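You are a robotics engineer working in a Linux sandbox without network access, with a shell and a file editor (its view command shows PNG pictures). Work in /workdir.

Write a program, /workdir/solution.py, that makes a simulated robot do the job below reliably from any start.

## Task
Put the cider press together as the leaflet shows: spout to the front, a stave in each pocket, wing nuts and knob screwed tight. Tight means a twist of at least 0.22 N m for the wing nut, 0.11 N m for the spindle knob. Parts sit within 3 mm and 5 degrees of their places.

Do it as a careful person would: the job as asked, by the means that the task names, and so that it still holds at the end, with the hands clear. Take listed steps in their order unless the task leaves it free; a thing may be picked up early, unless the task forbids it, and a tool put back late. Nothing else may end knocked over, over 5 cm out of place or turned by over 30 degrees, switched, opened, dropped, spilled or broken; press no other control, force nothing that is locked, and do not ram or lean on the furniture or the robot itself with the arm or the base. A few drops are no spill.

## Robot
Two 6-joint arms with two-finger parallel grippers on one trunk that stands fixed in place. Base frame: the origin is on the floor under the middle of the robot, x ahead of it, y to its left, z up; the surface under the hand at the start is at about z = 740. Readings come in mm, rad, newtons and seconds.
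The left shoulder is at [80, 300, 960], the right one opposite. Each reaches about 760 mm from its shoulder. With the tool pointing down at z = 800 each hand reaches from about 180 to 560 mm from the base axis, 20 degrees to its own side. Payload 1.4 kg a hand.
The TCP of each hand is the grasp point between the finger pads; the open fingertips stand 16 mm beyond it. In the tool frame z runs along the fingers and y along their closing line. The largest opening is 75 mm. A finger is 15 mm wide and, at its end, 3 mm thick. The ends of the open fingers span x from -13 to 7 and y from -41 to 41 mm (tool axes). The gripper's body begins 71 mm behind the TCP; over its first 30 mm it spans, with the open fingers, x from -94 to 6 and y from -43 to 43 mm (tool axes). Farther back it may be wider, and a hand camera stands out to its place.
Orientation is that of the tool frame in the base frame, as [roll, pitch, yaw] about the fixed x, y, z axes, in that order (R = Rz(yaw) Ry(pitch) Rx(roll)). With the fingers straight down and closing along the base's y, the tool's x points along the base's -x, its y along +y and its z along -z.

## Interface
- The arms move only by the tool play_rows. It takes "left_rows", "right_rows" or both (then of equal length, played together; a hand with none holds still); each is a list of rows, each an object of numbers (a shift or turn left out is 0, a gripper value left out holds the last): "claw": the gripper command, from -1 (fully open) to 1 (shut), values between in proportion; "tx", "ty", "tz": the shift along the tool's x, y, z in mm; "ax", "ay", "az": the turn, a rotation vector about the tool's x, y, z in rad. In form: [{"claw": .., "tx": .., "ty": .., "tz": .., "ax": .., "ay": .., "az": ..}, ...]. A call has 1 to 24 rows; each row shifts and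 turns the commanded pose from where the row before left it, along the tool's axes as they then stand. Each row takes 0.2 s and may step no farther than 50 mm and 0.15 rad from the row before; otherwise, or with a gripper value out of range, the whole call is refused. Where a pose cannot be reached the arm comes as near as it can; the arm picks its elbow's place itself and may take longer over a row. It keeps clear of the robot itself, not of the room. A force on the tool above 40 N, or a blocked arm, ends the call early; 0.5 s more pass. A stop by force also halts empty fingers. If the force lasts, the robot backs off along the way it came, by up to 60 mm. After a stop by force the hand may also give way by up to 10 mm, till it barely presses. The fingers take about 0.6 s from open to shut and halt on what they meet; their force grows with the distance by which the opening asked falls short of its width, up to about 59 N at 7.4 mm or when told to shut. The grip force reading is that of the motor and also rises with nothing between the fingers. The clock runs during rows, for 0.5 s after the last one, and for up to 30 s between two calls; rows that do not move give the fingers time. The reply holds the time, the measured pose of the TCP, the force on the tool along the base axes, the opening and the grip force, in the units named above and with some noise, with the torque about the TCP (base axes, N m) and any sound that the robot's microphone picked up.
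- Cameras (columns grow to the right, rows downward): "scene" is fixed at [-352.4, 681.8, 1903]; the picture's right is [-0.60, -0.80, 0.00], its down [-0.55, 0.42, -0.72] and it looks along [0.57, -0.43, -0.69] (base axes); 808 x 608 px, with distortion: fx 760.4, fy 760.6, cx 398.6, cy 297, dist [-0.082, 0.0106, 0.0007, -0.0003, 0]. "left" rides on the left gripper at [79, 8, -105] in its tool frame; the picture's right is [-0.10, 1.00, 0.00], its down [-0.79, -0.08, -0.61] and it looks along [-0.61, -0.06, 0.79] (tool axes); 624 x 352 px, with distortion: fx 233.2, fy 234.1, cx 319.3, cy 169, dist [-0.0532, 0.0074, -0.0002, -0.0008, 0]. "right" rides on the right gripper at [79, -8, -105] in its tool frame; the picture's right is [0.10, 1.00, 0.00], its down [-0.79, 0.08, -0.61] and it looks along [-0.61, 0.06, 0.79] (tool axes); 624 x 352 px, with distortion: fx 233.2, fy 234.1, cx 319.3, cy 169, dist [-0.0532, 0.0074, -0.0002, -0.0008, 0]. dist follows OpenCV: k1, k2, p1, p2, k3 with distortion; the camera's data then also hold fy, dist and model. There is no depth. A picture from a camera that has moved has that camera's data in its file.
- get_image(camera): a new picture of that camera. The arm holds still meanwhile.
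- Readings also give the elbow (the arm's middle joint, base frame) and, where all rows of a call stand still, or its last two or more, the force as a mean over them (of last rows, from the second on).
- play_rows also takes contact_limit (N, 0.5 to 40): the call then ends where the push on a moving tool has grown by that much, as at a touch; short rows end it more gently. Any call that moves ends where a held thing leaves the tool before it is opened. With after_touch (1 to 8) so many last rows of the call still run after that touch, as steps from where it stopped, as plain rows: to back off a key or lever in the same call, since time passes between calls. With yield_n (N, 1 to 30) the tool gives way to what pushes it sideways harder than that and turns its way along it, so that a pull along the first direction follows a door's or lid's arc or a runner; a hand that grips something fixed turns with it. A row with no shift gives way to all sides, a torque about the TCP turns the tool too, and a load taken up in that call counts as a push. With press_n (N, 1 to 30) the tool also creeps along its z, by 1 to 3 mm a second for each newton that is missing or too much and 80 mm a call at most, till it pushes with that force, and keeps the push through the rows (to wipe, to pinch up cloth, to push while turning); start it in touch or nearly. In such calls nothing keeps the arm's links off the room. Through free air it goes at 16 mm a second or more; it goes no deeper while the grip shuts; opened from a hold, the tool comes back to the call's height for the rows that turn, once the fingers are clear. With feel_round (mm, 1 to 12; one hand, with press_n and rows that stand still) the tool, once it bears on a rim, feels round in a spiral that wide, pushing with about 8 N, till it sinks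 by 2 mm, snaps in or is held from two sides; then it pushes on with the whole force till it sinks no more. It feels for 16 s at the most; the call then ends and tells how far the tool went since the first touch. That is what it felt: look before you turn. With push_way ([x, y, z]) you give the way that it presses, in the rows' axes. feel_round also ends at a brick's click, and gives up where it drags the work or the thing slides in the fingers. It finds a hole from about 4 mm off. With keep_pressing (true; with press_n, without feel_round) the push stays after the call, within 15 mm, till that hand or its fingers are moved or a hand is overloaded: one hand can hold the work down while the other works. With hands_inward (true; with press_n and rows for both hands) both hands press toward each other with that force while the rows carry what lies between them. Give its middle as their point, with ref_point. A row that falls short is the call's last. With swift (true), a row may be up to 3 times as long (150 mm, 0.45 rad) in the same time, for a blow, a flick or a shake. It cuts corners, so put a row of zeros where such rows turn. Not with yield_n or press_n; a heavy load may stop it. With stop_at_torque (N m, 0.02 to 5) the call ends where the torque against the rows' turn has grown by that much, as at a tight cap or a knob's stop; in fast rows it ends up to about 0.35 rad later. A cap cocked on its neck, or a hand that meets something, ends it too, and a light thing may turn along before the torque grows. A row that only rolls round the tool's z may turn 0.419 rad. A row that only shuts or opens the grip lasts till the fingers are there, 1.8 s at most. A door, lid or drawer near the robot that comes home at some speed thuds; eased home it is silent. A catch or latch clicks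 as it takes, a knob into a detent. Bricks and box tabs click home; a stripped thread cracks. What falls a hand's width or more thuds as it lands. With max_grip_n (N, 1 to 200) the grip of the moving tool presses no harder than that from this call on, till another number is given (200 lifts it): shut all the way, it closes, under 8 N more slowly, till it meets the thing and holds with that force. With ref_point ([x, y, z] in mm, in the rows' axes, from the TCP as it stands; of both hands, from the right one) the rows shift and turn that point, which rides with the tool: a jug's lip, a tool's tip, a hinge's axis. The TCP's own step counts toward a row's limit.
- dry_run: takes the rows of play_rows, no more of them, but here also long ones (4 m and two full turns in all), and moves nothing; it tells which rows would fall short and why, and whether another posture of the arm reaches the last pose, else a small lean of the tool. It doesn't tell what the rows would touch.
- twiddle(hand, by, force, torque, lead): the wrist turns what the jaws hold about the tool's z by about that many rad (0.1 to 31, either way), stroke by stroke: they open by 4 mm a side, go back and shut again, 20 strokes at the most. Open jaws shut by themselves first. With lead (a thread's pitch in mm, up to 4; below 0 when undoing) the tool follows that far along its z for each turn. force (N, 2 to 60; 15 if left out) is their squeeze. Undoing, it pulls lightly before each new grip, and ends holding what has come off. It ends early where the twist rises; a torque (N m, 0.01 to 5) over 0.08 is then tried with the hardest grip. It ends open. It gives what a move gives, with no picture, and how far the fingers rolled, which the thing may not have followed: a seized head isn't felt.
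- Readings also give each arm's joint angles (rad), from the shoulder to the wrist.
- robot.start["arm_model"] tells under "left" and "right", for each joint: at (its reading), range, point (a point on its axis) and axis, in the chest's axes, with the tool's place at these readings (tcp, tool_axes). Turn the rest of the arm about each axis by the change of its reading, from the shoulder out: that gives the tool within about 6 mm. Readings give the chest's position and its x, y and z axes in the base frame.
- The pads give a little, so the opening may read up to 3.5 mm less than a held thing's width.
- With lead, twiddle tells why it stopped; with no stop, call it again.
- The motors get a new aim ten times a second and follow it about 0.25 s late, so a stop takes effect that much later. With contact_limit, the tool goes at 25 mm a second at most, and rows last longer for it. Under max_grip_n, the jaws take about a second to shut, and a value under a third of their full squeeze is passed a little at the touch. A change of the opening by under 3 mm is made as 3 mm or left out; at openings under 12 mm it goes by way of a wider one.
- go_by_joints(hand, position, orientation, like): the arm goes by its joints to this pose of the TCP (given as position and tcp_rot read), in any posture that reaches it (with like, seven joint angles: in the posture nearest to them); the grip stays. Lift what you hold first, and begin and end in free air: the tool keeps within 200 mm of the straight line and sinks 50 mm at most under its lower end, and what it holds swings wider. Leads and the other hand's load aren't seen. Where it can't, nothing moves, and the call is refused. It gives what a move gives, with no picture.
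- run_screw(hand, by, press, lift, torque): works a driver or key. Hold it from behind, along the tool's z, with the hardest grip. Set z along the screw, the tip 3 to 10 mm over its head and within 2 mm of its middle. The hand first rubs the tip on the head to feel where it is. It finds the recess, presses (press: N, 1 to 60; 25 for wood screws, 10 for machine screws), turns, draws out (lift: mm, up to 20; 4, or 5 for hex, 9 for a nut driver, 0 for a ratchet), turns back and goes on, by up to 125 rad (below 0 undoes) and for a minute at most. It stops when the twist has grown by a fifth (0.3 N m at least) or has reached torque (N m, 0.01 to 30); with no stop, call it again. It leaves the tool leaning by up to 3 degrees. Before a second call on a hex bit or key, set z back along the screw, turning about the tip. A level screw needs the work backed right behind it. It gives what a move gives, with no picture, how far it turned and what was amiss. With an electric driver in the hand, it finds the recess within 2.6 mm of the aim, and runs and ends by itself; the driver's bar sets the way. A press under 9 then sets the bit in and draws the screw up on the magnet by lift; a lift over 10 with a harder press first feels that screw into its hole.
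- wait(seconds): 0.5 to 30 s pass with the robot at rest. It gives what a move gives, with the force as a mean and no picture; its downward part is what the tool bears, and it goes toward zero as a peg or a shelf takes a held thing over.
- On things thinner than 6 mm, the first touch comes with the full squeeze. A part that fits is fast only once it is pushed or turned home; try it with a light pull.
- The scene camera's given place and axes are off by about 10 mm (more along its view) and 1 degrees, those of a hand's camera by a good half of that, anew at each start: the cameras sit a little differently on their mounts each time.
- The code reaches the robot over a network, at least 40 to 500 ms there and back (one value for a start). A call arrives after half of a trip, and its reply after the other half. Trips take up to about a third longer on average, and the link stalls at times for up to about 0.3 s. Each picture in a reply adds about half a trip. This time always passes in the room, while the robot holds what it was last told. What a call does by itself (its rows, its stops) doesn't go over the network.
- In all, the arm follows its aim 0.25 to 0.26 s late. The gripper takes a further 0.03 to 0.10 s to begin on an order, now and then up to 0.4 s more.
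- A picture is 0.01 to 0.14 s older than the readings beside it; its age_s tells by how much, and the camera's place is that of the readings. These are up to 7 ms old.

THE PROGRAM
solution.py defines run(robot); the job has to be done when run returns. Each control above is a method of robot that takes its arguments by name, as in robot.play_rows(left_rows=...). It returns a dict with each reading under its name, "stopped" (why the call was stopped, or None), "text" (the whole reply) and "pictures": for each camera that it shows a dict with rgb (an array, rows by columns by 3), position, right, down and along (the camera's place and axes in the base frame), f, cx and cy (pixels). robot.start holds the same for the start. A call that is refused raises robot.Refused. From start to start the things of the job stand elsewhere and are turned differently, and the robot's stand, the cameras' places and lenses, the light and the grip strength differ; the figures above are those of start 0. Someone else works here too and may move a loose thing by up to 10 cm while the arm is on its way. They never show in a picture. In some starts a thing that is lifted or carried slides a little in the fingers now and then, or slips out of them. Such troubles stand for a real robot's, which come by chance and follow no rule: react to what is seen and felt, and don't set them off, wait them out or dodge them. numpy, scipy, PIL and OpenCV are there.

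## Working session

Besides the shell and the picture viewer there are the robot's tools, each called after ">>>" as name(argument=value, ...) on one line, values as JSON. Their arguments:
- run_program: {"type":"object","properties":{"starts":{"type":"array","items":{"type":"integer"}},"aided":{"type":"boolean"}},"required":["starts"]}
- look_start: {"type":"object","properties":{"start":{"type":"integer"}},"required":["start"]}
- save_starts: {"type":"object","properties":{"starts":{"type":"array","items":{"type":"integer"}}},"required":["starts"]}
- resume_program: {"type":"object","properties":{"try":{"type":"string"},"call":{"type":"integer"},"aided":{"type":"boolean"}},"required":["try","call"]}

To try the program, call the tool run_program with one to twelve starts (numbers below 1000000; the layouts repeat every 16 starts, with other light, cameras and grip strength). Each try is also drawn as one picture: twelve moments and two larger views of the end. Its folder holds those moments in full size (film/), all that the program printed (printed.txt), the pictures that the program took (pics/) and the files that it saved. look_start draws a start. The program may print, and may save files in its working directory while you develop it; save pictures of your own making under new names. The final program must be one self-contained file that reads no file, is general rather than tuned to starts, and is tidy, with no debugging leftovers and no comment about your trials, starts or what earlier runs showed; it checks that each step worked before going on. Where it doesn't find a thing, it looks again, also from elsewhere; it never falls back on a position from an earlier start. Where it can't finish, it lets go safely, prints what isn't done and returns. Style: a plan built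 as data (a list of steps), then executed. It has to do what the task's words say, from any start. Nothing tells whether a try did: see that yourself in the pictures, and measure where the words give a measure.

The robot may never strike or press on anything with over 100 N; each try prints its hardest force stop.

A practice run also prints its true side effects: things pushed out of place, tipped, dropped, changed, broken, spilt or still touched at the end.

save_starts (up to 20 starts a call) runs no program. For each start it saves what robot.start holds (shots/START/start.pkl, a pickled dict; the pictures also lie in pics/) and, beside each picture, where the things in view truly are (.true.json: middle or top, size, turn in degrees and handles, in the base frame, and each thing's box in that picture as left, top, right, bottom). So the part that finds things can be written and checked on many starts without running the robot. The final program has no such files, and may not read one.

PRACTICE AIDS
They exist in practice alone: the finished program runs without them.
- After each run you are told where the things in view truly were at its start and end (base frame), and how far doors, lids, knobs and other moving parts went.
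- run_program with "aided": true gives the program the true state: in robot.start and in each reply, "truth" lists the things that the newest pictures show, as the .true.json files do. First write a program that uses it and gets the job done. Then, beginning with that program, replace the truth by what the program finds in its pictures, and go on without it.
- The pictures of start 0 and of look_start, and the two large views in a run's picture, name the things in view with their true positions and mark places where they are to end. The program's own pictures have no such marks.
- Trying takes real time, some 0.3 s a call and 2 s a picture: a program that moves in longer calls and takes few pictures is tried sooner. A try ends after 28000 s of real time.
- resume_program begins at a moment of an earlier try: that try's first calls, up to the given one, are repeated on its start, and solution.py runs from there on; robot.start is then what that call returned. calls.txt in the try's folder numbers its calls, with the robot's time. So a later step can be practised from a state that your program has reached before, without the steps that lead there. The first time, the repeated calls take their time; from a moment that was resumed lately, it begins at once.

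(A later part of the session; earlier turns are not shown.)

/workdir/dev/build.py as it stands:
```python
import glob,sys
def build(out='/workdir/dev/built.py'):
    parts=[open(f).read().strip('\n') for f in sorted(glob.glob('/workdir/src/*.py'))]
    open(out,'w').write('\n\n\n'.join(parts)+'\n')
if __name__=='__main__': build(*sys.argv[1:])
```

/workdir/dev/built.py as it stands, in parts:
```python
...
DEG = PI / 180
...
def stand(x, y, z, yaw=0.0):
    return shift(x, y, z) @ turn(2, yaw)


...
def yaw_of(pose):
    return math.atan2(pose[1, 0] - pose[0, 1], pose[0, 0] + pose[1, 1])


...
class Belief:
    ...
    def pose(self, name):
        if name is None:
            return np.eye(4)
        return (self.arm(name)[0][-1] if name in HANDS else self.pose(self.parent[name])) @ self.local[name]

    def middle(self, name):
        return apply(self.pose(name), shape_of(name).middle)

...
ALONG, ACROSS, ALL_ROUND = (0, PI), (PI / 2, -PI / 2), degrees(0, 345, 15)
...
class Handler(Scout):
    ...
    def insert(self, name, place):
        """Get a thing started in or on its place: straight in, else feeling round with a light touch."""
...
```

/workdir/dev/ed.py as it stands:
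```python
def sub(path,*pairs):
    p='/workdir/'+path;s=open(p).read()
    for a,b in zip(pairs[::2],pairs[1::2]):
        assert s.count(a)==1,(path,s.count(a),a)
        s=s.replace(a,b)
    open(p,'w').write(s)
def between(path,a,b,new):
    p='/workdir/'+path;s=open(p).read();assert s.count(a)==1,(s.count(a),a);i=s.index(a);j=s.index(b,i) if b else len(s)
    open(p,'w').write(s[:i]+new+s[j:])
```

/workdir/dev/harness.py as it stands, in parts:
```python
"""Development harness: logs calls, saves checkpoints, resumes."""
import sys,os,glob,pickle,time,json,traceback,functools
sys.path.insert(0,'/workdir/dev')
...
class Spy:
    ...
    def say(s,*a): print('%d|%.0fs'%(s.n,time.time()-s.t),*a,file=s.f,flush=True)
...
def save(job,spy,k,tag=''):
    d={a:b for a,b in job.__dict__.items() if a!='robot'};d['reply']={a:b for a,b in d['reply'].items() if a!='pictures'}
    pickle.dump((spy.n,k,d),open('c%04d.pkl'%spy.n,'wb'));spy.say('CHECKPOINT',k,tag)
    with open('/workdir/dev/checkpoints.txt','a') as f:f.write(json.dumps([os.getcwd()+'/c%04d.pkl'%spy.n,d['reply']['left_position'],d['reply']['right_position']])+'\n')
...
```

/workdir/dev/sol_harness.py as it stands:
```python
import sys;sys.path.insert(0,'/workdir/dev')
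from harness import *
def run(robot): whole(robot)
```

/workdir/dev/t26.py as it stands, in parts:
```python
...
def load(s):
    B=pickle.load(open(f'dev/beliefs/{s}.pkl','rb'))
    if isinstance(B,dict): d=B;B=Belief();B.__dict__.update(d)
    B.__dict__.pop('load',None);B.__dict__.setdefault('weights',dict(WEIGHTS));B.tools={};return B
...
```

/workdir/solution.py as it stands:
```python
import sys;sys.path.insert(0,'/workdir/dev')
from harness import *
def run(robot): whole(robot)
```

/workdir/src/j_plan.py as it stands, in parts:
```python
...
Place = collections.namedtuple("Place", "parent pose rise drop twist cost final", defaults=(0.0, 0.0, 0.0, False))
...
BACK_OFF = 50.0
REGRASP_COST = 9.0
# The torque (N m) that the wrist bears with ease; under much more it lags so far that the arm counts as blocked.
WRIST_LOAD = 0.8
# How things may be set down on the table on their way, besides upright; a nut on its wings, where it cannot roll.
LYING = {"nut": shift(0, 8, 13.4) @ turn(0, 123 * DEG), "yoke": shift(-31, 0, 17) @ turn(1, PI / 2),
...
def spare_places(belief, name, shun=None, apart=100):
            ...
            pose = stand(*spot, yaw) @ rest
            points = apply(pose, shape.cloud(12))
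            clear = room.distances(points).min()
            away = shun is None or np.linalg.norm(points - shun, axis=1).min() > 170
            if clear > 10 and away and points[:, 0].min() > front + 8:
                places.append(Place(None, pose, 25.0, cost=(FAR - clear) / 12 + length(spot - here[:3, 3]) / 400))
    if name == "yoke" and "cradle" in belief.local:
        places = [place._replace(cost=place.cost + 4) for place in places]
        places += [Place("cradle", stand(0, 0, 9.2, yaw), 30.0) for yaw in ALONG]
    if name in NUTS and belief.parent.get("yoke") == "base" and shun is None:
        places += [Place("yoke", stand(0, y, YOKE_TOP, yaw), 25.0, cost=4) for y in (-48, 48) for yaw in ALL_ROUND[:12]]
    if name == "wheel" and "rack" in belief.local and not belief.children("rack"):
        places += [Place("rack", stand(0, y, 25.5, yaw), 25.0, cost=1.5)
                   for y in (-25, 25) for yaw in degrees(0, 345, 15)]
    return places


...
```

```bash
cd /workdir; cat src/l_arms.py src/n_look.py
```

```text
# ---------------------------------------------------------------- moving the arms

# How far each joint trails its aim for friction, and how far it gives for each N m.
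DEADBAND = np.array([0.05, 0.24, 0.16, 0.08, 0.08, 0.08]) * DEG
SOFTNESS = np.array([0.72, 0.72, 0.72, 5.7, 5.7, 5.7]) * DEG
COMMANDED = np.r_[JOINT_LOW[:2], STRAIGHT, JOINT_LOW[3:]] + 0.005, JOINT_HIGH - 0.005
ROW_MM, ROW_RAD, MOST_ROWS = 32.0, 0.11, 24
NO_PUSH, LEVEL = np.zeros(3), np.array([1, 1, 0.0])
# A joint that ends farther than this from its goal in free air shows that the robot's aim is not the one kept here.
TRACKING = 0.9 * DEG
HELD_BACK = 7.0


class Mishap(Exception):
    """Something went otherwise than planned; a new look and a new try may mend it."""


class Arms:
    """The robot's controls, with the belief kept up to date."""

    def __init__(self, robot):
        self.robot, self.reply, self.belief = robot, robot.start, Belief()
        self.belief.begin(self.reply, self.reply["pictures"]["scene"])
        self.aim = {hand: tool_read(self.reply, hand) for hand in HANDS}
        self.sag, self.adrift = {hand: np.zeros(6) for hand in HANDS}, set()

    def view(self, camera):
        return View(self.belief, camera, self.robot.get_image(camera=camera)["pictures"][camera])

    def play(self, hand, aims, opening=None, claw_row=0, **options):
        """Command the tool through some poses; the answer says whether it got through them."""
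        aims = [pose for a, b in zip([self.aim[hand], *aims], aims) for pose in line(a, b, 48, 0.145)]
        rows = [dict(zip(("tx", "ty", "tz", "ax", "ay", "az"), six_of(inv(a) @ b).tolist()))
                for a, b in zip([self.aim[hand], *aims], aims)]
        if opening is not None:
            rows[claw_row]["claw"] = float(np.clip(1 - 2 * opening / FULL_OPENING, -1, 1))
        for k in range(0, len(rows), MOST_ROWS):
            self.reply = self.robot.play_rows(**{hand + "_rows": rows[k:k + MOST_ROWS]}, **options)
            self.belief.read(self.reply)
            if self.reply["stopped"] or "out of reach" in self.reply["text"]:
                self.guess_aim(hand)
                self.adrift.add(hand)
                return False
        self.aim[hand] = aims[-1]
        return True

    def guess_aim(self, hand):
        """Take the robot's aim to be the one at which the arm, with its load, would rest where it is."""
        joints, (weight, centre) = self.belief.joints[hand], self.belief.load(hand)
        self.aim[hand] = links(hand, joints + SOFTNESS * joint_torques(links(hand, joints), centre, weight * UP))[-1]

    def drive(self, hand, joints, opening=None, push=None, **options):
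        """Take the joints through some readings, leading each by its friction and its load.

        A push (N, in the base's axes) is what the tool would exert if it were held at those readings.  Without one
        the way is taken to be free, and what the arm falls short tells the load's weight.
        """
        belief, frames = self.belief, links(hand, joints)
        weight, centre = belief.load(hand)
        went = np.diff(np.r_[[belief.joints[hand]], joints], axis=0)
        lead = DEADBAND * np.clip(went / (0.15 * DEG), -1, 1) + self.sag[hand]
        lead += SOFTNESS * joint_torques(frames, centre, weight * UP + (0 if push is None else push))
        led = joints + lead
        led += np.maximum(COMMANDED[0][2] - led[:, 2:3], 0) * (0, -0.5, 1, -0.5, 0, 0)
        aims = list(links(hand, np.clip(led, *COMMANDED))[-1])
        settling = min(round(np.abs(went[-1]).max() / 0.025), 3)
        done = self.play(hand, aims + aims[-1:] * settling, opening, **options)
        self.short = joints[-1] - belief.joints[hand]
        if done and push is None:
            lost = hand in self.adrift and np.abs(self.short).max() > TRACKING
            self.adrift.discard(hand)
            if lost:
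                self.sag[hand] = np.zeros(6)
                self.guess_aim(hand)
                return self.drive(hand, np.linspace(belief.joints[hand], joints[-1], 4)[1:])
            self.learn_load(hand, SOFTNESS * joint_torques(frames, centre, UP)[-1])
        return done

    def learn_load(self, hand, per_newton):
        """Put down what the last move fell short to the weight of the load, and the rest to the arm's own sag."""
        short, weights = self.short, self.belief.weights
        for kind in map(kind_of, self.belief.children(hand)):
            more = per_newton @ short / (per_newton @ per_newton + (1.2 * DEG / weights[kind]) ** 2)
            more = np.clip(weights[kind] + more, 0.55 * WEIGHTS[kind], 1.5 * WEIGHTS[kind]) - weights[kind]
            weights[kind] += more
            short = short - more * per_newton
        self.sag[hand] = np.clip(self.sag[hand] + short - 0.7 * np.clip(short, -0.2 * DEG, 0.2 * DEG), -DEG, DEG)

    def follow(self, hand, postures, opening=None):
        """Go by the joints through some postures, halting briefly at each."""
        joints = []
        for start, end in zip([self.belief.joints[hand], *postures], postures):
            tools = links(hand, np.linspace(start, end, 9))[-1]
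            rows = 8 * np.max([gap(a, b) for a, b in zip(tools, tools[1:])], 0) / (ROW_MM, ROW_RAD)
            part = np.linspace(0, 1, math.ceil(rows.max() * 1.15) + 2)[1:, None]
            joints += list(start + (end - start) * (part - 0.15 * np.sin(2 * PI * part) / (2 * PI)))
        done = self.drive(hand, np.array(joints), opening)
        if done and not self.belief.children(hand) and np.abs(self.short).max() > TRACKING:
            self.adrift.add(hand)
            return self.drive(hand, np.array(joints[-1:] * 3))
        return done

    def trace(self, hand, poses, push=NO_PUSH, **options):
        """Go through some true poses while in touch with something."""
        tools = np.array([self.belief.reading_for(hand, pose) for pose in poses])
        return self.drive(hand, joints_for(hand, tools), push=push, **options)

    def twist(self, hand, axis):
        """The torque (N m) with which the last move left the tool pressing clockwise about a frame's z."""
        twists = adjoint(inv(axis)) @ joint_twists(self.belief.arm(hand)[0])
        return -np.linalg.solve(twists.T, self.short / SOFTNESS)[5]

    def steer(self, hand, pose, pace=ROW_MM, opening=None, **options):
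        """Go straight to where the tool truly is at a pose."""
        tools = line(tool_read(self.reply, hand), self.belief.reading_for(hand, pose), pace, ROW_RAD)
        return self.drive(hand, joints_for(hand, tools), opening, **options)

    def home_in(self, hand, pose, near=1.1, ways=1.0):
        """Bring the pads, or the thing they hold, close to where they are with the tool at a pose nearby.

        Each move ends a little at random, so it is repeated, with some of what stays amiss added to the next.
        The answer is no if the arm is held back.
        """
        point, lead = next((self.belief.local[name][:3, 3] for name in self.belief.children(hand)), PAD), np.zeros(3)
        for attempt in range(9):
            amiss = (apply(pose, point) - apply(self.belief.pose(hand), point)) * ways
            if length(amiss) < near + 0.2 * max(attempt - 2, 0):
                break
            lead = np.clip(lead + 0.5 * amiss * (attempt > 0), -4, 4)
            if attempt > 1 and length(amiss) > HELD_BACK or not self.steer(hand, moved(pose, lead), push=NO_PUSH):
                return False
        return True

    def shut(self, hand):
        """Shut the fingers, again if a stop halts them; the answer is their opening."""
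        for _ in range(3):
            if self.play(hand, [self.aim[hand]], 0):
                return self.belief.opening[hand]
        raise Mishap(f"the {hand} fingers cannot shut: {self.reply['stopped']}")

    def slide(self, hand, pose, point, weight):
        """Drag a thing over its support till its point, in the tool's frame, is where it is with the tool at a pose.

        The push against its friction grows while the moves fall short, and shrinks when they go too far.
        """
        force, amiss = 0.0, None
        for _ in range(12):
            before, amiss = amiss, (apply(pose, point) - apply(self.belief.pose(hand), point)) * LEVEL
            if before is not None:
                if length(amiss) < 0.7:
                    return
                left = np.clip(amiss @ before / (before @ before + 0.1), -1, 1)
                force = np.clip(force + 0.15 * weight * left, 0, 1.5 * weight)
            self.steer(hand, pose, push=force * unit(amiss))
# ---------------------------------------------------------------- getting about and looking

SOUGHT = ("leaflet", "pan", "wheel", "base", "rack", "plate", "hoop", "yoke", "cradle", "rest", *NUTS, "knob")
# Postures that leave the scene camera a free view, and poses (of the left hand) that overlook the table.
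PARKED = {hand: np.array([85 * SIDE[hand], -15, 125, 65, 0, 0]) * DEG for hand in HANDS}
LOOKOUTS = (((330, 370, 1020), 15, 15), ((340, 250, 1080), -15, 22), ((340, 150, 1010), -35, 12))
# How far a thing may be off and still count as seen where it was believed to be.
ASTRAY = spread(5, 6)


def lookout(hand, point, heading, tilt):
    return joints_for(hand, tool_pose(np.multiply(point, (1, SIDE[hand], 1)), heading * SIDE[hand] * DEG, tilt * DEG))


class Scout(Arms):
    """Arms that find their way and look at things."""

    def travel(self, hand, joints, opening=None):
        """Go to a posture by a free path; the other arm makes way if it must."""
        wide = self.belief.opening[hand] if opening is None else opening
        path = find_path(self.belief, hand, joints, wide)
        if path is None and find_path(self.belief, hand, joints, wide, False) is not None:
            self.go(OTHER[hand], REST[OTHER[hand]])
            path = find_path(self.belief, hand, joints, wide)
        if path is None:
            raise Mishap(f"the {hand} arm finds no free path")
        if not self.follow(hand, path[1:], opening):
            raise Mishap(f"the {hand} arm was stopped on its way: {self.reply['stopped']}")

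    def go(self, hand, joints):
        """Go to a posture if there is a free path; the answer says whether the arm is there."""
        if length(self.belief.joints[hand] - joints) < 0.1:
            return True
        path = find_path(self.belief, hand, joints, self.belief.opening[hand])
        return path is not None and self.follow(hand, path[1:])

    def make_way(self, hand, tools, opening):
        """Send the other arm to rest if it stands near any of the poses that this hand is to take."""
        room = Room(self.belief, hand)
        room.items = room.items[-1 - len(LIMBS):]
        if room.clearance(np.array(tools), opening, held_points(self.belief, hand)).min() < PATH_ROOM:
            self.go(OTHER[hand], REST[OTHER[hand]])

    def look(self, camera, *wanted, skip=(), most=3):
        """Take a picture and learn from it; a loose thing that is plainly gone from its spot is sought around it."""
        view = self.view(camera)
        view.correct(wanted, skip, most)
        if any(fit.good for fit in view.fits.values()):
            for name, fit in list(view.fits.items()):
                if fit.seen > 60 and fit.support < 0.25 and name in SOUGHT[1:] and self.belief.parent[name] is None:
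                    self.seek(name, [view], self.belief.middle(name)[:2, None] + (-150, 150))
        return view

    def survey(self):
        """Learn the cameras' mounts, the table and where every thing is."""
        unfitted = {hand for hand in HANDS if not View(self.belief, hand, self.reply["pictures"][hand]).fit_mount(hand)}
        for hand in HANDS:
            self.follow(hand, [np.r_[self.belief.joints[hand][0], REST[hand][1:]], PARKED[hand]])
        scene = self.view("scene")
        scene.learn_tint()
        scene.find_table()
        views = [self.seek_missing(scene)]
        for pose in LOOKOUTS:
            for hand in HANDS:
                self.follow(hand, [lookout(hand, *pose)])
                view = self.view(hand)
                if hand in unfitted and view.fit_mount(hand):
                    unfitted.remove(hand)
                if pose is LOOKOUTS[0]:
                    view.learn_tint()
                view.correct(most=8)
                views.append(self.seek_missing(view))
        scene = self.view("scene")
        scene.correct(most=8)
        for name in SOUGHT[1:]:
            self.seek(name, [*views, scene])
        if "base" not in self.belief.local:
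            self.find("base")
        self.belief.table = self.belief.pose("base")[:2, 3:] + TABLE_ROUND_BASE

    def seek(self, name, views, area=None):
        """Seek a thing in some views; where it was believed to be it stays, unless they show it elsewhere."""
        search, known = Search(self.belief, name), name in self.belief.local
        for view in views:
            search.add(view)
        if known:
            search.propose(None, self.belief.pose(name), spread(2, 2))
        if not known or search.guesses[0].merit < BEYOND_DOUBT:
            for view in views:
                search.scan(view, area)
        if (best := search.best()) and not (known and search.alike(best.pose, self.belief.pose(name))):
            search.settle()

    def seek_missing(self, view):
        for name in SOUGHT:
            if name not in self.belief.local:
                self.seek(name, [view])
        return view

    def free_hands(self, point):
        """The hands that hold nothing, the one nearer to a point first."""
        return sorted((hand for hand in HANDS if not self.belief.children(hand)),
                      key=lambda hand: length(shoulder(hand) - point))

    def take_post(self, hand, points, unlike=None, keep_off=(), stay=True, steep=False):
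        """Bring a hand's camera to where it sees some points, from aside of a line of sight if one is given."""
        for joints in find_views(self.belief, hand, points, unlike, keep_off, steep)[:5]:
            if joints is None:
                if stay:
                    return True
            elif (path := find_path(self.belief, hand, joints, FULL_OPENING)) is not None:
                if self.follow(hand, path[1:], FULL_OPENING):
                    return True
                self.go(hand, REST[hand])
                break
        return False

    def inspect(self, name, slack=ASTRAY, steep=False):
        """Look at a thing afresh; the answer says whether it is seen about where it is believed to be."""
        belief = self.belief
        points, middle = apply(belief.pose(name), shape_of(name).cloud()), belief.middle(name)
        points = points[::len(points) // 40 + 1]
        for hand in self.free_hands(middle):
            if self.take_post(hand, points, middle - belief.pose(hand + " camera")[:3, 3], (), False, steep):
                if self.look(hand, skip=[name]).match(name, slack=slack):
                    return True
        return False

    def search_views(self, near):
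        """Ever more views of the table, beginning with those of a spot above it and of the table below that."""
        ring = np.array([(math.cos(a), math.sin(a), 0) for a in degrees(0, 330, 30)])
        unknown = [(boxes("table", ((-90, 90), (-90, 90), (0, 100))), shift(*near[:2], TABLE))]
        for points in (near + 30 * ring + 10 * UP, np.r_[near[:2], TABLE + 30] + 100 * ring):
            for hand in self.free_hands(near):
                if self.take_post(hand, points, keep_off=unknown):
                    yield self.look(hand)
        for hand in HANDS:
            self.go(hand, PARKED[hand])
        yield self.look("scene", most=8)
        for pose, hand in itertools.product(LOOKOUTS, self.free_hands(near)):
            if self.go(hand, lookout(hand, *pose)):
                yield self.look(hand, most=6)

    def perches(self, name):
        """Where a thing may sit other than on the table: in its holder, or in its place in the press."""
        found = [(holder, pose) for holder, held in CONTENTS.items() if name in held for pose in held.values()]
        step = next((step for step in PLAN if step.name == kind_of(name)), None)
        if step and (step.on == "base" or self.belief.parent.get(step.on) == "base"):
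            found += [(step.on, seat @ stand(0, 0, z, yaw)) for seat in step.seats
                      for z in ((0, step.entry - 2) if step.torque else (0,))
                      for yaw in (step.yaws[:12] if step.name == "nut" else step.yaws[:1])]
        return [(parent, pose) for parent, pose in found if parent in self.belief.local]

    def find(self, name):
        """Search for a thing that is not where it was believed to be, or that was never seen."""
        belief = self.belief
        if (holder := belief.parent.get(name)) in CONTENTS and not self.inspect(holder):
            self.find(holder)
        near = belief.middle(name) if name in belief.local else np.r_[belief.table.mean(1), TABLE]
        near[2] = max(near[2], TABLE)
        search = Search(belief, name)
        for parent, local in self.perches(name):
            search.propose(parent, local, PERCHED)
        for view in self.search_views(near):
            search.add(view)
            search.scan(view)
            if name in PARTS:
                search.scan(view, near[:2, None] + (-150, 150), FLOORS[1:])
            if len(search.views) > 1 and search.settle() and self.inspect(name):
                return
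        raise Mishap(f"the {name} is nowhere to be seen")
```

```bash
cd /workdir; head -c 1500 runs/051_start144/calls.txt; ls runs/051_start144 | grep -v "^[cvp][0-9]" ; sleep 420; cat /tmp/dryA.txt /tmp/dryB.txt
```

```text
1 7.7 s play_rows
2 10.0 s play_rows
3 15.6 s play_rows
4 17.9 s play_rows
5 18.2 s get_image
6 37.9 s play_rows
7 38.1 s get_image
8 43.6 s play_rows
9 43.9 s get_image
10 47.1 s play_rows
11 47.3 s get_image
12 50.5 s play_rows
13 50.8 s get_image
14 53.6 s play_rows
15 53.8 s get_image
16 56.9 s play_rows
17 57.1 s get_image
18 58.0 s get_image
19 89.3 s wait
20 97.0 s play_rows
21 97.3 s get_image
22 100.4 s play_rows
23 100.7 s get_image
24 103.0 s play_rows
25 104.1 s play_rows
26 105.7 s play_rows
27 105.9 s get_image
28 111.2 s play_rows
29 119.4 s play_rows
30 125.0 s play_rows
31 125.2 s get_image
32 128.5 s play_rows
33 128.7 s get_image
34 136.2 s play_rows
35 136.5 s get_image
36 138.4 s play_rows
37 140.6 s play_rows
38 142.6 s play_rows
39 144.5 s play_rows
40 150.0 s play_rows
41 151.0 s play_rows
42 152.0 s play_rows
43 153.9 s play_rows
44 159.5 s play_rows
45 160.5 s play_rows
46 160.7 s get_image
47 162.4 s play_rows
48 164.3 s play_rows
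49 166.1 s play_rows
50 171.7 s play_rows
51 172.6 s play_rows
52 173.6 s play_rows
53 175.3 s play_rows
54 177.1 s play_rows
55 182.7 s play_rows
56 182.9 s get_image
57 184.2 s play_rows
58 185.4 s play_rows
59 185.8 s get_image
60 187.3 s play_rows
61 188.7 s play_rows
62 190.6 s play_rows
63 190.8 s get_image
64 193.7 s wait
65 226.7 s play_rows
66 229.0 s play_rows
67 229.2 s get_image
68 231.8 s play_rows
69 232.0 s get_image
70 234.1 s play_rows
71 235.0 s play_rows
72 235.9 s play_rows
73 237.1 s play_rows
74 238.8calls.txt
film
film.png
log.txt
pics
printed.txt
solution.py
133:  yo:lw7t76c14/80> pa:rw3t0c24> pa:lw3t45c12 ho:lw14t45c11 <h lt30c1> pl:lw30t83c10 <p lt35c1> <h lt30c1> yo:lw27t50c8 <h lt55c5> <h lt55c5> <p lt80c9> wa:lw25t35c6 wa:lw25t50c7 nu:lw45t40c3~l135 <h lt55c5> nu:rw45t15c8/106~r115 <h lt55c5> [drag r t35 90] wh:rw33t45c25> wh:lw33t45c6 <w lt45c2> kn:rw26t45c21> kn:lw26t55c4~l115 <h NONE> <p NONE> 74s
102:  yo:lw26t23c18/30> pa:rw3t45c4 ho:lw14t15c5 <h lt20c1> pl:lw30t25c1 <p lt15c1> <h lt20c1> yo:lw10t35c5/55 <h lt55c5> <h lt55c5> <p lt80c9> wa:lw25t20c5 wa:rw25t30c6 nu:lw19t20c5~l165 <h lt55c5> nu:rw45t33c5/60~r145 <h lt55c5> wh:rw33t45c6 <w lt35c2> kn:lw26t35c4~l145 <h NONE> <p NONE> 102s
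135:  yo:lw34t36c2/40>> pa:lw3t40c3 ho:lw14t15c5 <h lt20c1> pl:lw30t15c1 <p lt15c1> <h lt20c1> yo:lw34t40c2 <h lt55c5> <h lt55c5> <p rt80c9> wa:lw25t40c10 wa:rw25t40c10 nu:lw45t8c5/85~l155 <h lt55c5> nu:lw10t1c50/33> nu:rw45t30c32/93>> nu:lw45t35c4~l180 <h rt55c5> wh:lw7t35c5 <w lt35c2> kn:rw26t0c18> kn:lw26t25c4~l150 <h NONE> <p NONE> 234s
107:  yo:rw10t58c6/65>> pa:rw3t20c3 ho:lw14t15c5 <h rt20c1> pl:lw30t25c1 <p rt20c1> <h rt20c1> yo:rw34t50c4 <h rt55c5> <h rt55c5> <p lt80c9> wa:rw25t20c5 wa:rw25t40c10 nu:rw45t20c5~r155 <h rt55c5> nu:lw45t0c7/93~l155 <h rt55c5> wh:rw7t35c5 <w rt35c2> kn:rw26t40c4~l140 <h NONE> <p NONE> 113s
12:  pa:rw3t35c3 ho:lw14t30c5 <h lt20c1> pl:lw30t25c1 <p lt20c1> <h lt20c1> yo:rw22t70c30> yo:lw34t45c2 <h lt55c5> <h lt55c5> <p lt80c9> wa:lw25t20c5 wa:rw25t30c6 nu:lw45t25c2~l155 <h lt55c5> nu:lw45t26c5/70~r145 <h lt55c5> wh:rw33t45c6 <w lt35c2> kn:rw26t45c5~l135 <h NONE> <p NONE> 91s
141:  yo:lw7t59c9>> pa:rw3t40c4 ho:lw14t30c5 <h lt20c1> pl:lw30t60c1 <p lt25c1> <h lt20c1> yo:lw7t70c32> yo:lw34t50c3 <h lt55c5> <h lt55c5> <p lt80c9> wa:lw25t25c5 wa:rw25t35c6 nu:lw45t5c5/85~l150 <h lt55c5> nu:rw10t4c23/33> nu:rw45t30c8/93~r140 <h lt55c5> wh:rw33t45c8 <w lt40c2> kn:rw26t45c21> kn:lw26t45c4~l130 <h NONE> <p NONE> 120s
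126:  yo:lw10t44c5>> pa:lw3t25c3 ho:lw14t0c4 <h lt20c1> pl:lw30t40c1 <p lt15c1> <h lt20c1> yo:lw27t25c8 <h lt55c5> <h lt55c5> <p rt80c9> wa:lw25t25c6 wa:rw25t40c9 nu:lw45t20c3~l170 <h lt55c5> nu:lw45t9c5/85~l150 <h lt55c5> wh:lw7t40c6 <w lt35c2> kn:rw26t0c18> kn:lw26t40c4~l145 <h NONE> <p NONE> 96s
```

```bash
cd /workdir; cat /tmp/dryA.txt /tmp/dryB.txt | grep -E "^(8|121|10|143):"; cat dev/t26.py | head -30; cat > dev/t80.py <<'E'
import sys;sys.path.insert(0,'dev')
from t26 import *
for s in [144,145,114,99,132,133,102,135,8,121,10,107,12,141,126,143]:
    B=load(s);b=B.pose('base')[:3,3]
    print(s%16,'base',b[:2].round(),*['%s %s %d %s'%(n,B.middle(n)[:2].round(),yaw_of(B.pose(n))/DEG,B.parent[n]) for n in ('yoke','cradle') if n in B.local])
E
OMP_NUM_THREADS=1 python dev/t80.py
```

```text
import sys;sys.path.insert(0,'dev')
from built import *
import pickle
np.set_printoptions(precision=0,suppress=True,linewidth=190)
def load(s):
    B=pickle.load(open(f'dev/beliefs/{s}.pkl','rb'))
    if isinstance(B,dict): d=B;B=Belief();B.__dict__.update(d)
    B.__dict__.pop('load',None);B.__dict__.setdefault('weights',dict(WEIGHTS));B.tools={};return B
def built(B,upto):
    for n in B.things():
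        if n not in('base','leaflet','rack','cradle','rest','pan','yoke','hoop','plate','wheel'):B.forget(n)
    for n,z in (('pan',BASE_TOP),('hoop',BASE_TOP+85.8),('plate',BASE_TOP+21),('yoke',YOKE_SEAT)):B.add(n,'base',shift(z=z),spread(1,1))
    if upto:B.add('wheel','yoke',shift(z=78.5),spread(1,1))
if __name__=='__main__':
  for s in range(16):
    B=load(s);out=[]
    for lab,loc,w in (('L',shift(0,102,203+12),56),('R',shift(0,-102,203+12),56),('K',shift(0,0,YOKE_SEAT+91.5+12),36)):
        built(B,lab=='K');best=[]
        for h in HANDS:
            room=Room(B,h,(),False);a=degrees(-180,175,5);res=[]
            for tilt in range(0,75,10):
                T=np.array([B.pose('base')@loc@tool_pose((0,0,0),x,tilt*DEG)@shift(*-PAD) for x in a])
                ok=(joint_room(B.joints_to_read(h,T))>.05)&(joint_room(B.joints_to_read(h,moved(T,10*UP)))>.05)
                if ok.any():ok[ok]=room.clearance(T[ok],w)>1
                r=max(len(x) for x in ''.join('x' if o else ' ' for o in np.r_[ok,ok]).split(' '));res.append(max(r-1,0)*5)
            best.append(f'{h[0]} '+' '.join('%3d'%r for r in res))
        out.append(lab+': '+max(best,key=lambda t:max(map(int,t.split()[1:]))))
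    print('%2d'%s,B.pose('base')[:2,3],' | '.join(out))
0 base [445.  -1.] yoke [680.  55.] 91 None cradle [582.  -3.] 0 None
1 base [444.  -1.] yoke [696.  -7.] -1 None cradle [581.  -2.] 0 None
2 base [492.  50.] yoke [609.  74.] 147 None cradle [629.  51.] 0 None
3 base [445.  -1.] yoke [691.   1.] 26 None cradle [581.  -1.] 0 None
4 base [545. -50.] yoke [655. -43.] 67 None cradle [681. -50.] -179 None
5 base [594.  98.] yoke [753. 183.] 86 None cradle [730.  93.] 0 None
6 base [495. 100.] yoke [631.  80.] -121 None cradle [632. 100.] 0 None
7 base [443. 153.] yoke [617. 165.] 121 None cradle [579. 153.] 0 None
8 base [495.  98.] yoke [712. 158.] 56 None cradle [631.  98.] 0 None
9 base [544.  -0.] yoke [685. -21.] 122 None cradle [715. -32.] 29 None
10 base [444.  -2.] yoke [672.  52.] 2 None cradle [581.  -2.] 0 None
11 base [444.  -0.] yoke [626.  24.] 80 None cradle [586.   2.] 176 None
12 base [494.  52.] yoke [712. -22.] 104 None cradle [630.  52.] 0 None
13 base [542.  56.] yoke [669.  29.] 104 None cradle [678.  56.] -179 None
14 base [448. 146.] yoke [582. 126.] 111 None cradle [585. 146.] -179 None
15 base [495.   1.] yoke [ 703. -125.] -60 None cradle [632.  -0.] 0 None
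```

```bash
cd /workdir; cat /tmp/dryA.txt /tmp/dryB.txt | grep -E "^(8|121|10|143):"; python - <<'E'
import sys;sys.path.insert(0,'/workdir/dev')
from ed import *
sub('src/j_plan.py','''        places += [Place("cradle", stand(0, 0, 9.2, yaw), 30.0) for yaw in ALONG]''','''        far = max(belief.pose("cradle")[0, 3] - EASY_REACH, 0)
        places += [Place("cradle", stand(0, 0, 9.2, yaw), 30.0, cost=far / 2) for yaw in ALONG]''',
'''REGRASP_COST = 9.0
''','''REGRASP_COST = 9.0
# Farther ahead than this, a thing is hard to get at once the press stands before it.
EASY_REACH = 635.0
''')
E
python dev/build.py; ps aux | grep t18 | grep -v grep | wc -l; export OMP_NUM_THREADS=1; ulimit -v 2500000; (timeout 560 python dev/t18.py 132 > /tmp/d1.txt 2>&1 &) ; timeout 560 python dev/t18.py 141; sleep 20; cat /tmp/d1.txt;  cat /tmp/dryA.txt /tmp/dryB.txt | grep -E "^(8|121|10|143):"
```

```text
8:  pa:rw3t40c3 ho:lw14t15c5 <h lt20c1> pl:lw30t20c1 <p lt15c1> <h lt20c1> yo:lw34t45c4 <h lt55c5> <h lt55c5> <p lt80c9> wa:lw25t20c5 wa:lw25t30c6 nu:lw45t25c3~l160 <h lt55c5> nu:rw45t4c5/90~r145 <h lt55c5> wh:rw33t45c7 <w lt35c2> kn:rw26t0c19> kn:lw26t40c4~l145 <h NONE> <p NONE> 106s
2
141:  yo:lw27t48c12> pa:rw3t40c4 1:lw32t35c3@-40 6:lw10t60c10@0 8:lw10t30c9d14@40 2:lw10t60c7@-80 3:lw10t60c6@80 4:lw10t40c1@-120 5:lw32t15c2@160 7:lw10t35c3@120 9:lw10t20c2@-160 ho:lw14t30c5 <h lt20c1> pl:lw30t60c1 <p lt25c1> <h lt20c1> yo:lw34t50c3 <h lt55c5> <h lt55c5> <p lt80c9> wa:lw25t25c5 wa:rw25t35c6 nu:lw45t5c5/85~l150 <h lt55c5> nu:rw10t4c23/33> nu:rw45t30c8/93~r140 <h lt55c5> wh:rw33t45c8 <w lt40c2> kn:rw26t45c21> kn:lw26t45c4~l130 <h NONE> <p NONE> 216s
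132:  yo:rw22t50c13/60> pa:rw3t25c3 1:rw32t40c2@40 2:rw32t40c11d12@0 3:rw32t65c12d12@-40 5:lw10t55c7@80 4:lw32t30c2@160 6:lw10t45c5@120 7:lw10t70c3@-80 8:lw10t40c1@-120 9:lw10t30c3@-160 [drag l t40 90] ho:lw14t40c6 <h rt20c1> pl:lw30t45c1 <p rt25c1> <h rt20c1> yo:rw10t45c5 <h lt55c5> <h lt55c5> <p lt80c9> wa:rw25t25c6 wa:lw25t35c6 nu:rw45t30c2~r150 <h lt55c5> nu:rw45t7c8/95~l140 <h lt55c5> wh:rw7t35c5 <w rt40c2> kn:rw26t45c4~r125 <h NONE> <p NONE> 188s
8:  pa:rw3t40c3 ho:lw14t15c5 <h lt20c1> pl:lw30t20c1 <p lt15c1> <h lt20c1> yo:lw34t45c4 <h lt55c5> <h lt55c5> <p lt80c9> wa:lw25t20c5 wa:lw25t30c6 nu:lw45t25c3~l160 <h lt55c5> nu:rw45t4c5/90~r145 <h lt55c5> wh:rw33t45c7 <w lt35c2> kn:rw26t0c19> kn:lw26t40c4~l145 <h NONE> <p NONE> 106s
121:  yo:rw22t58c13> pa:rw3t35c3 ho:lw14t40c6 <h rt30c1> pl:lw30t40c1 <p lt35c1> <h rt30c1> yo:rw10t55c5 <h lt55c5> <h lt55c5> <p lt80c9> wa:rw25t30c6 wa:lw25t30c6 nu:rw45t35c3~r140 <h lt55c5> nu:lw45t35c3~l140 <h lt55c5> wh:rw33t45c6 <w lt50c2> kn:rw26t45c5~r115 <h NONE> <p NONE> 99s
10:  pa:rw3t20c3 ho:lw14t15c5 <h rt20c1> pl:lw30t25c1 <p rt20c1> <h rt20c1> yo:lw27t55c7 <h lt55c5> <h lt55c5> <p lt80c9> wa:lw25t15c5 wa:rw25t30c6 nu:lw45t20c3~l175 <h lt55c5> nu:rw45t20c3~r160 <h lt55c5> wh:rw7t35c5 <w lt35c2> kn:rw26t40c4~l145 <h NONE> <p NONE> 140s
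143:  pa:rw3t25c4 ho:lw14t15c5 <h rt20c1> pl:lw30t30c1 <p rt25c1> <h rt20c1> yo:rw26t40c27> yo:rw26t5c4/90 <h rt55c5> <h rt55c5> <p lt80c9> wa:lw25t20c5 wa:rw25t20c5 nu:rw45t25c2~r155 <h rt55c5> nu:rw45t5c6/90~l155 <h rt55c5> wh:rw33t35c5 <w lt40c2> kn:rw26t45c4~l135 <h NONE> <p NONE> 113s
```

```bash
cd /workdir; python - <<'E'
import sys;sys.path.insert(0,'/workdir/dev')
from ed import *
sub('dev/harness.py',"spy.say('CHECKPOINT',k,tag)","spy.say('CHECKPOINT',k,tag,'rss',resource.getrusage(resource.RUSAGE_SELF).ru_maxrss//1024,'cpu %.0f'%time.process_time())","import sys,os,glob,","import resource,sys,os,glob,")
E
cp -r src dev/src_v4; cp dev/sol_harness.py solution.py; python dev/build.py; python -c "
import sys;sys.path.insert(0,'dev');import harness"; ps aux | grep t18 | grep -v grep | wc -l; free -m; df -h /workdir | tail -1
```

```text
0
               total        used        free      shared  buff/cache   available
Mem:            3984         385        3172          13         666        3599
Swap:              0           0           0
/dev/vda        252G  9.4G   72G  12% /
```

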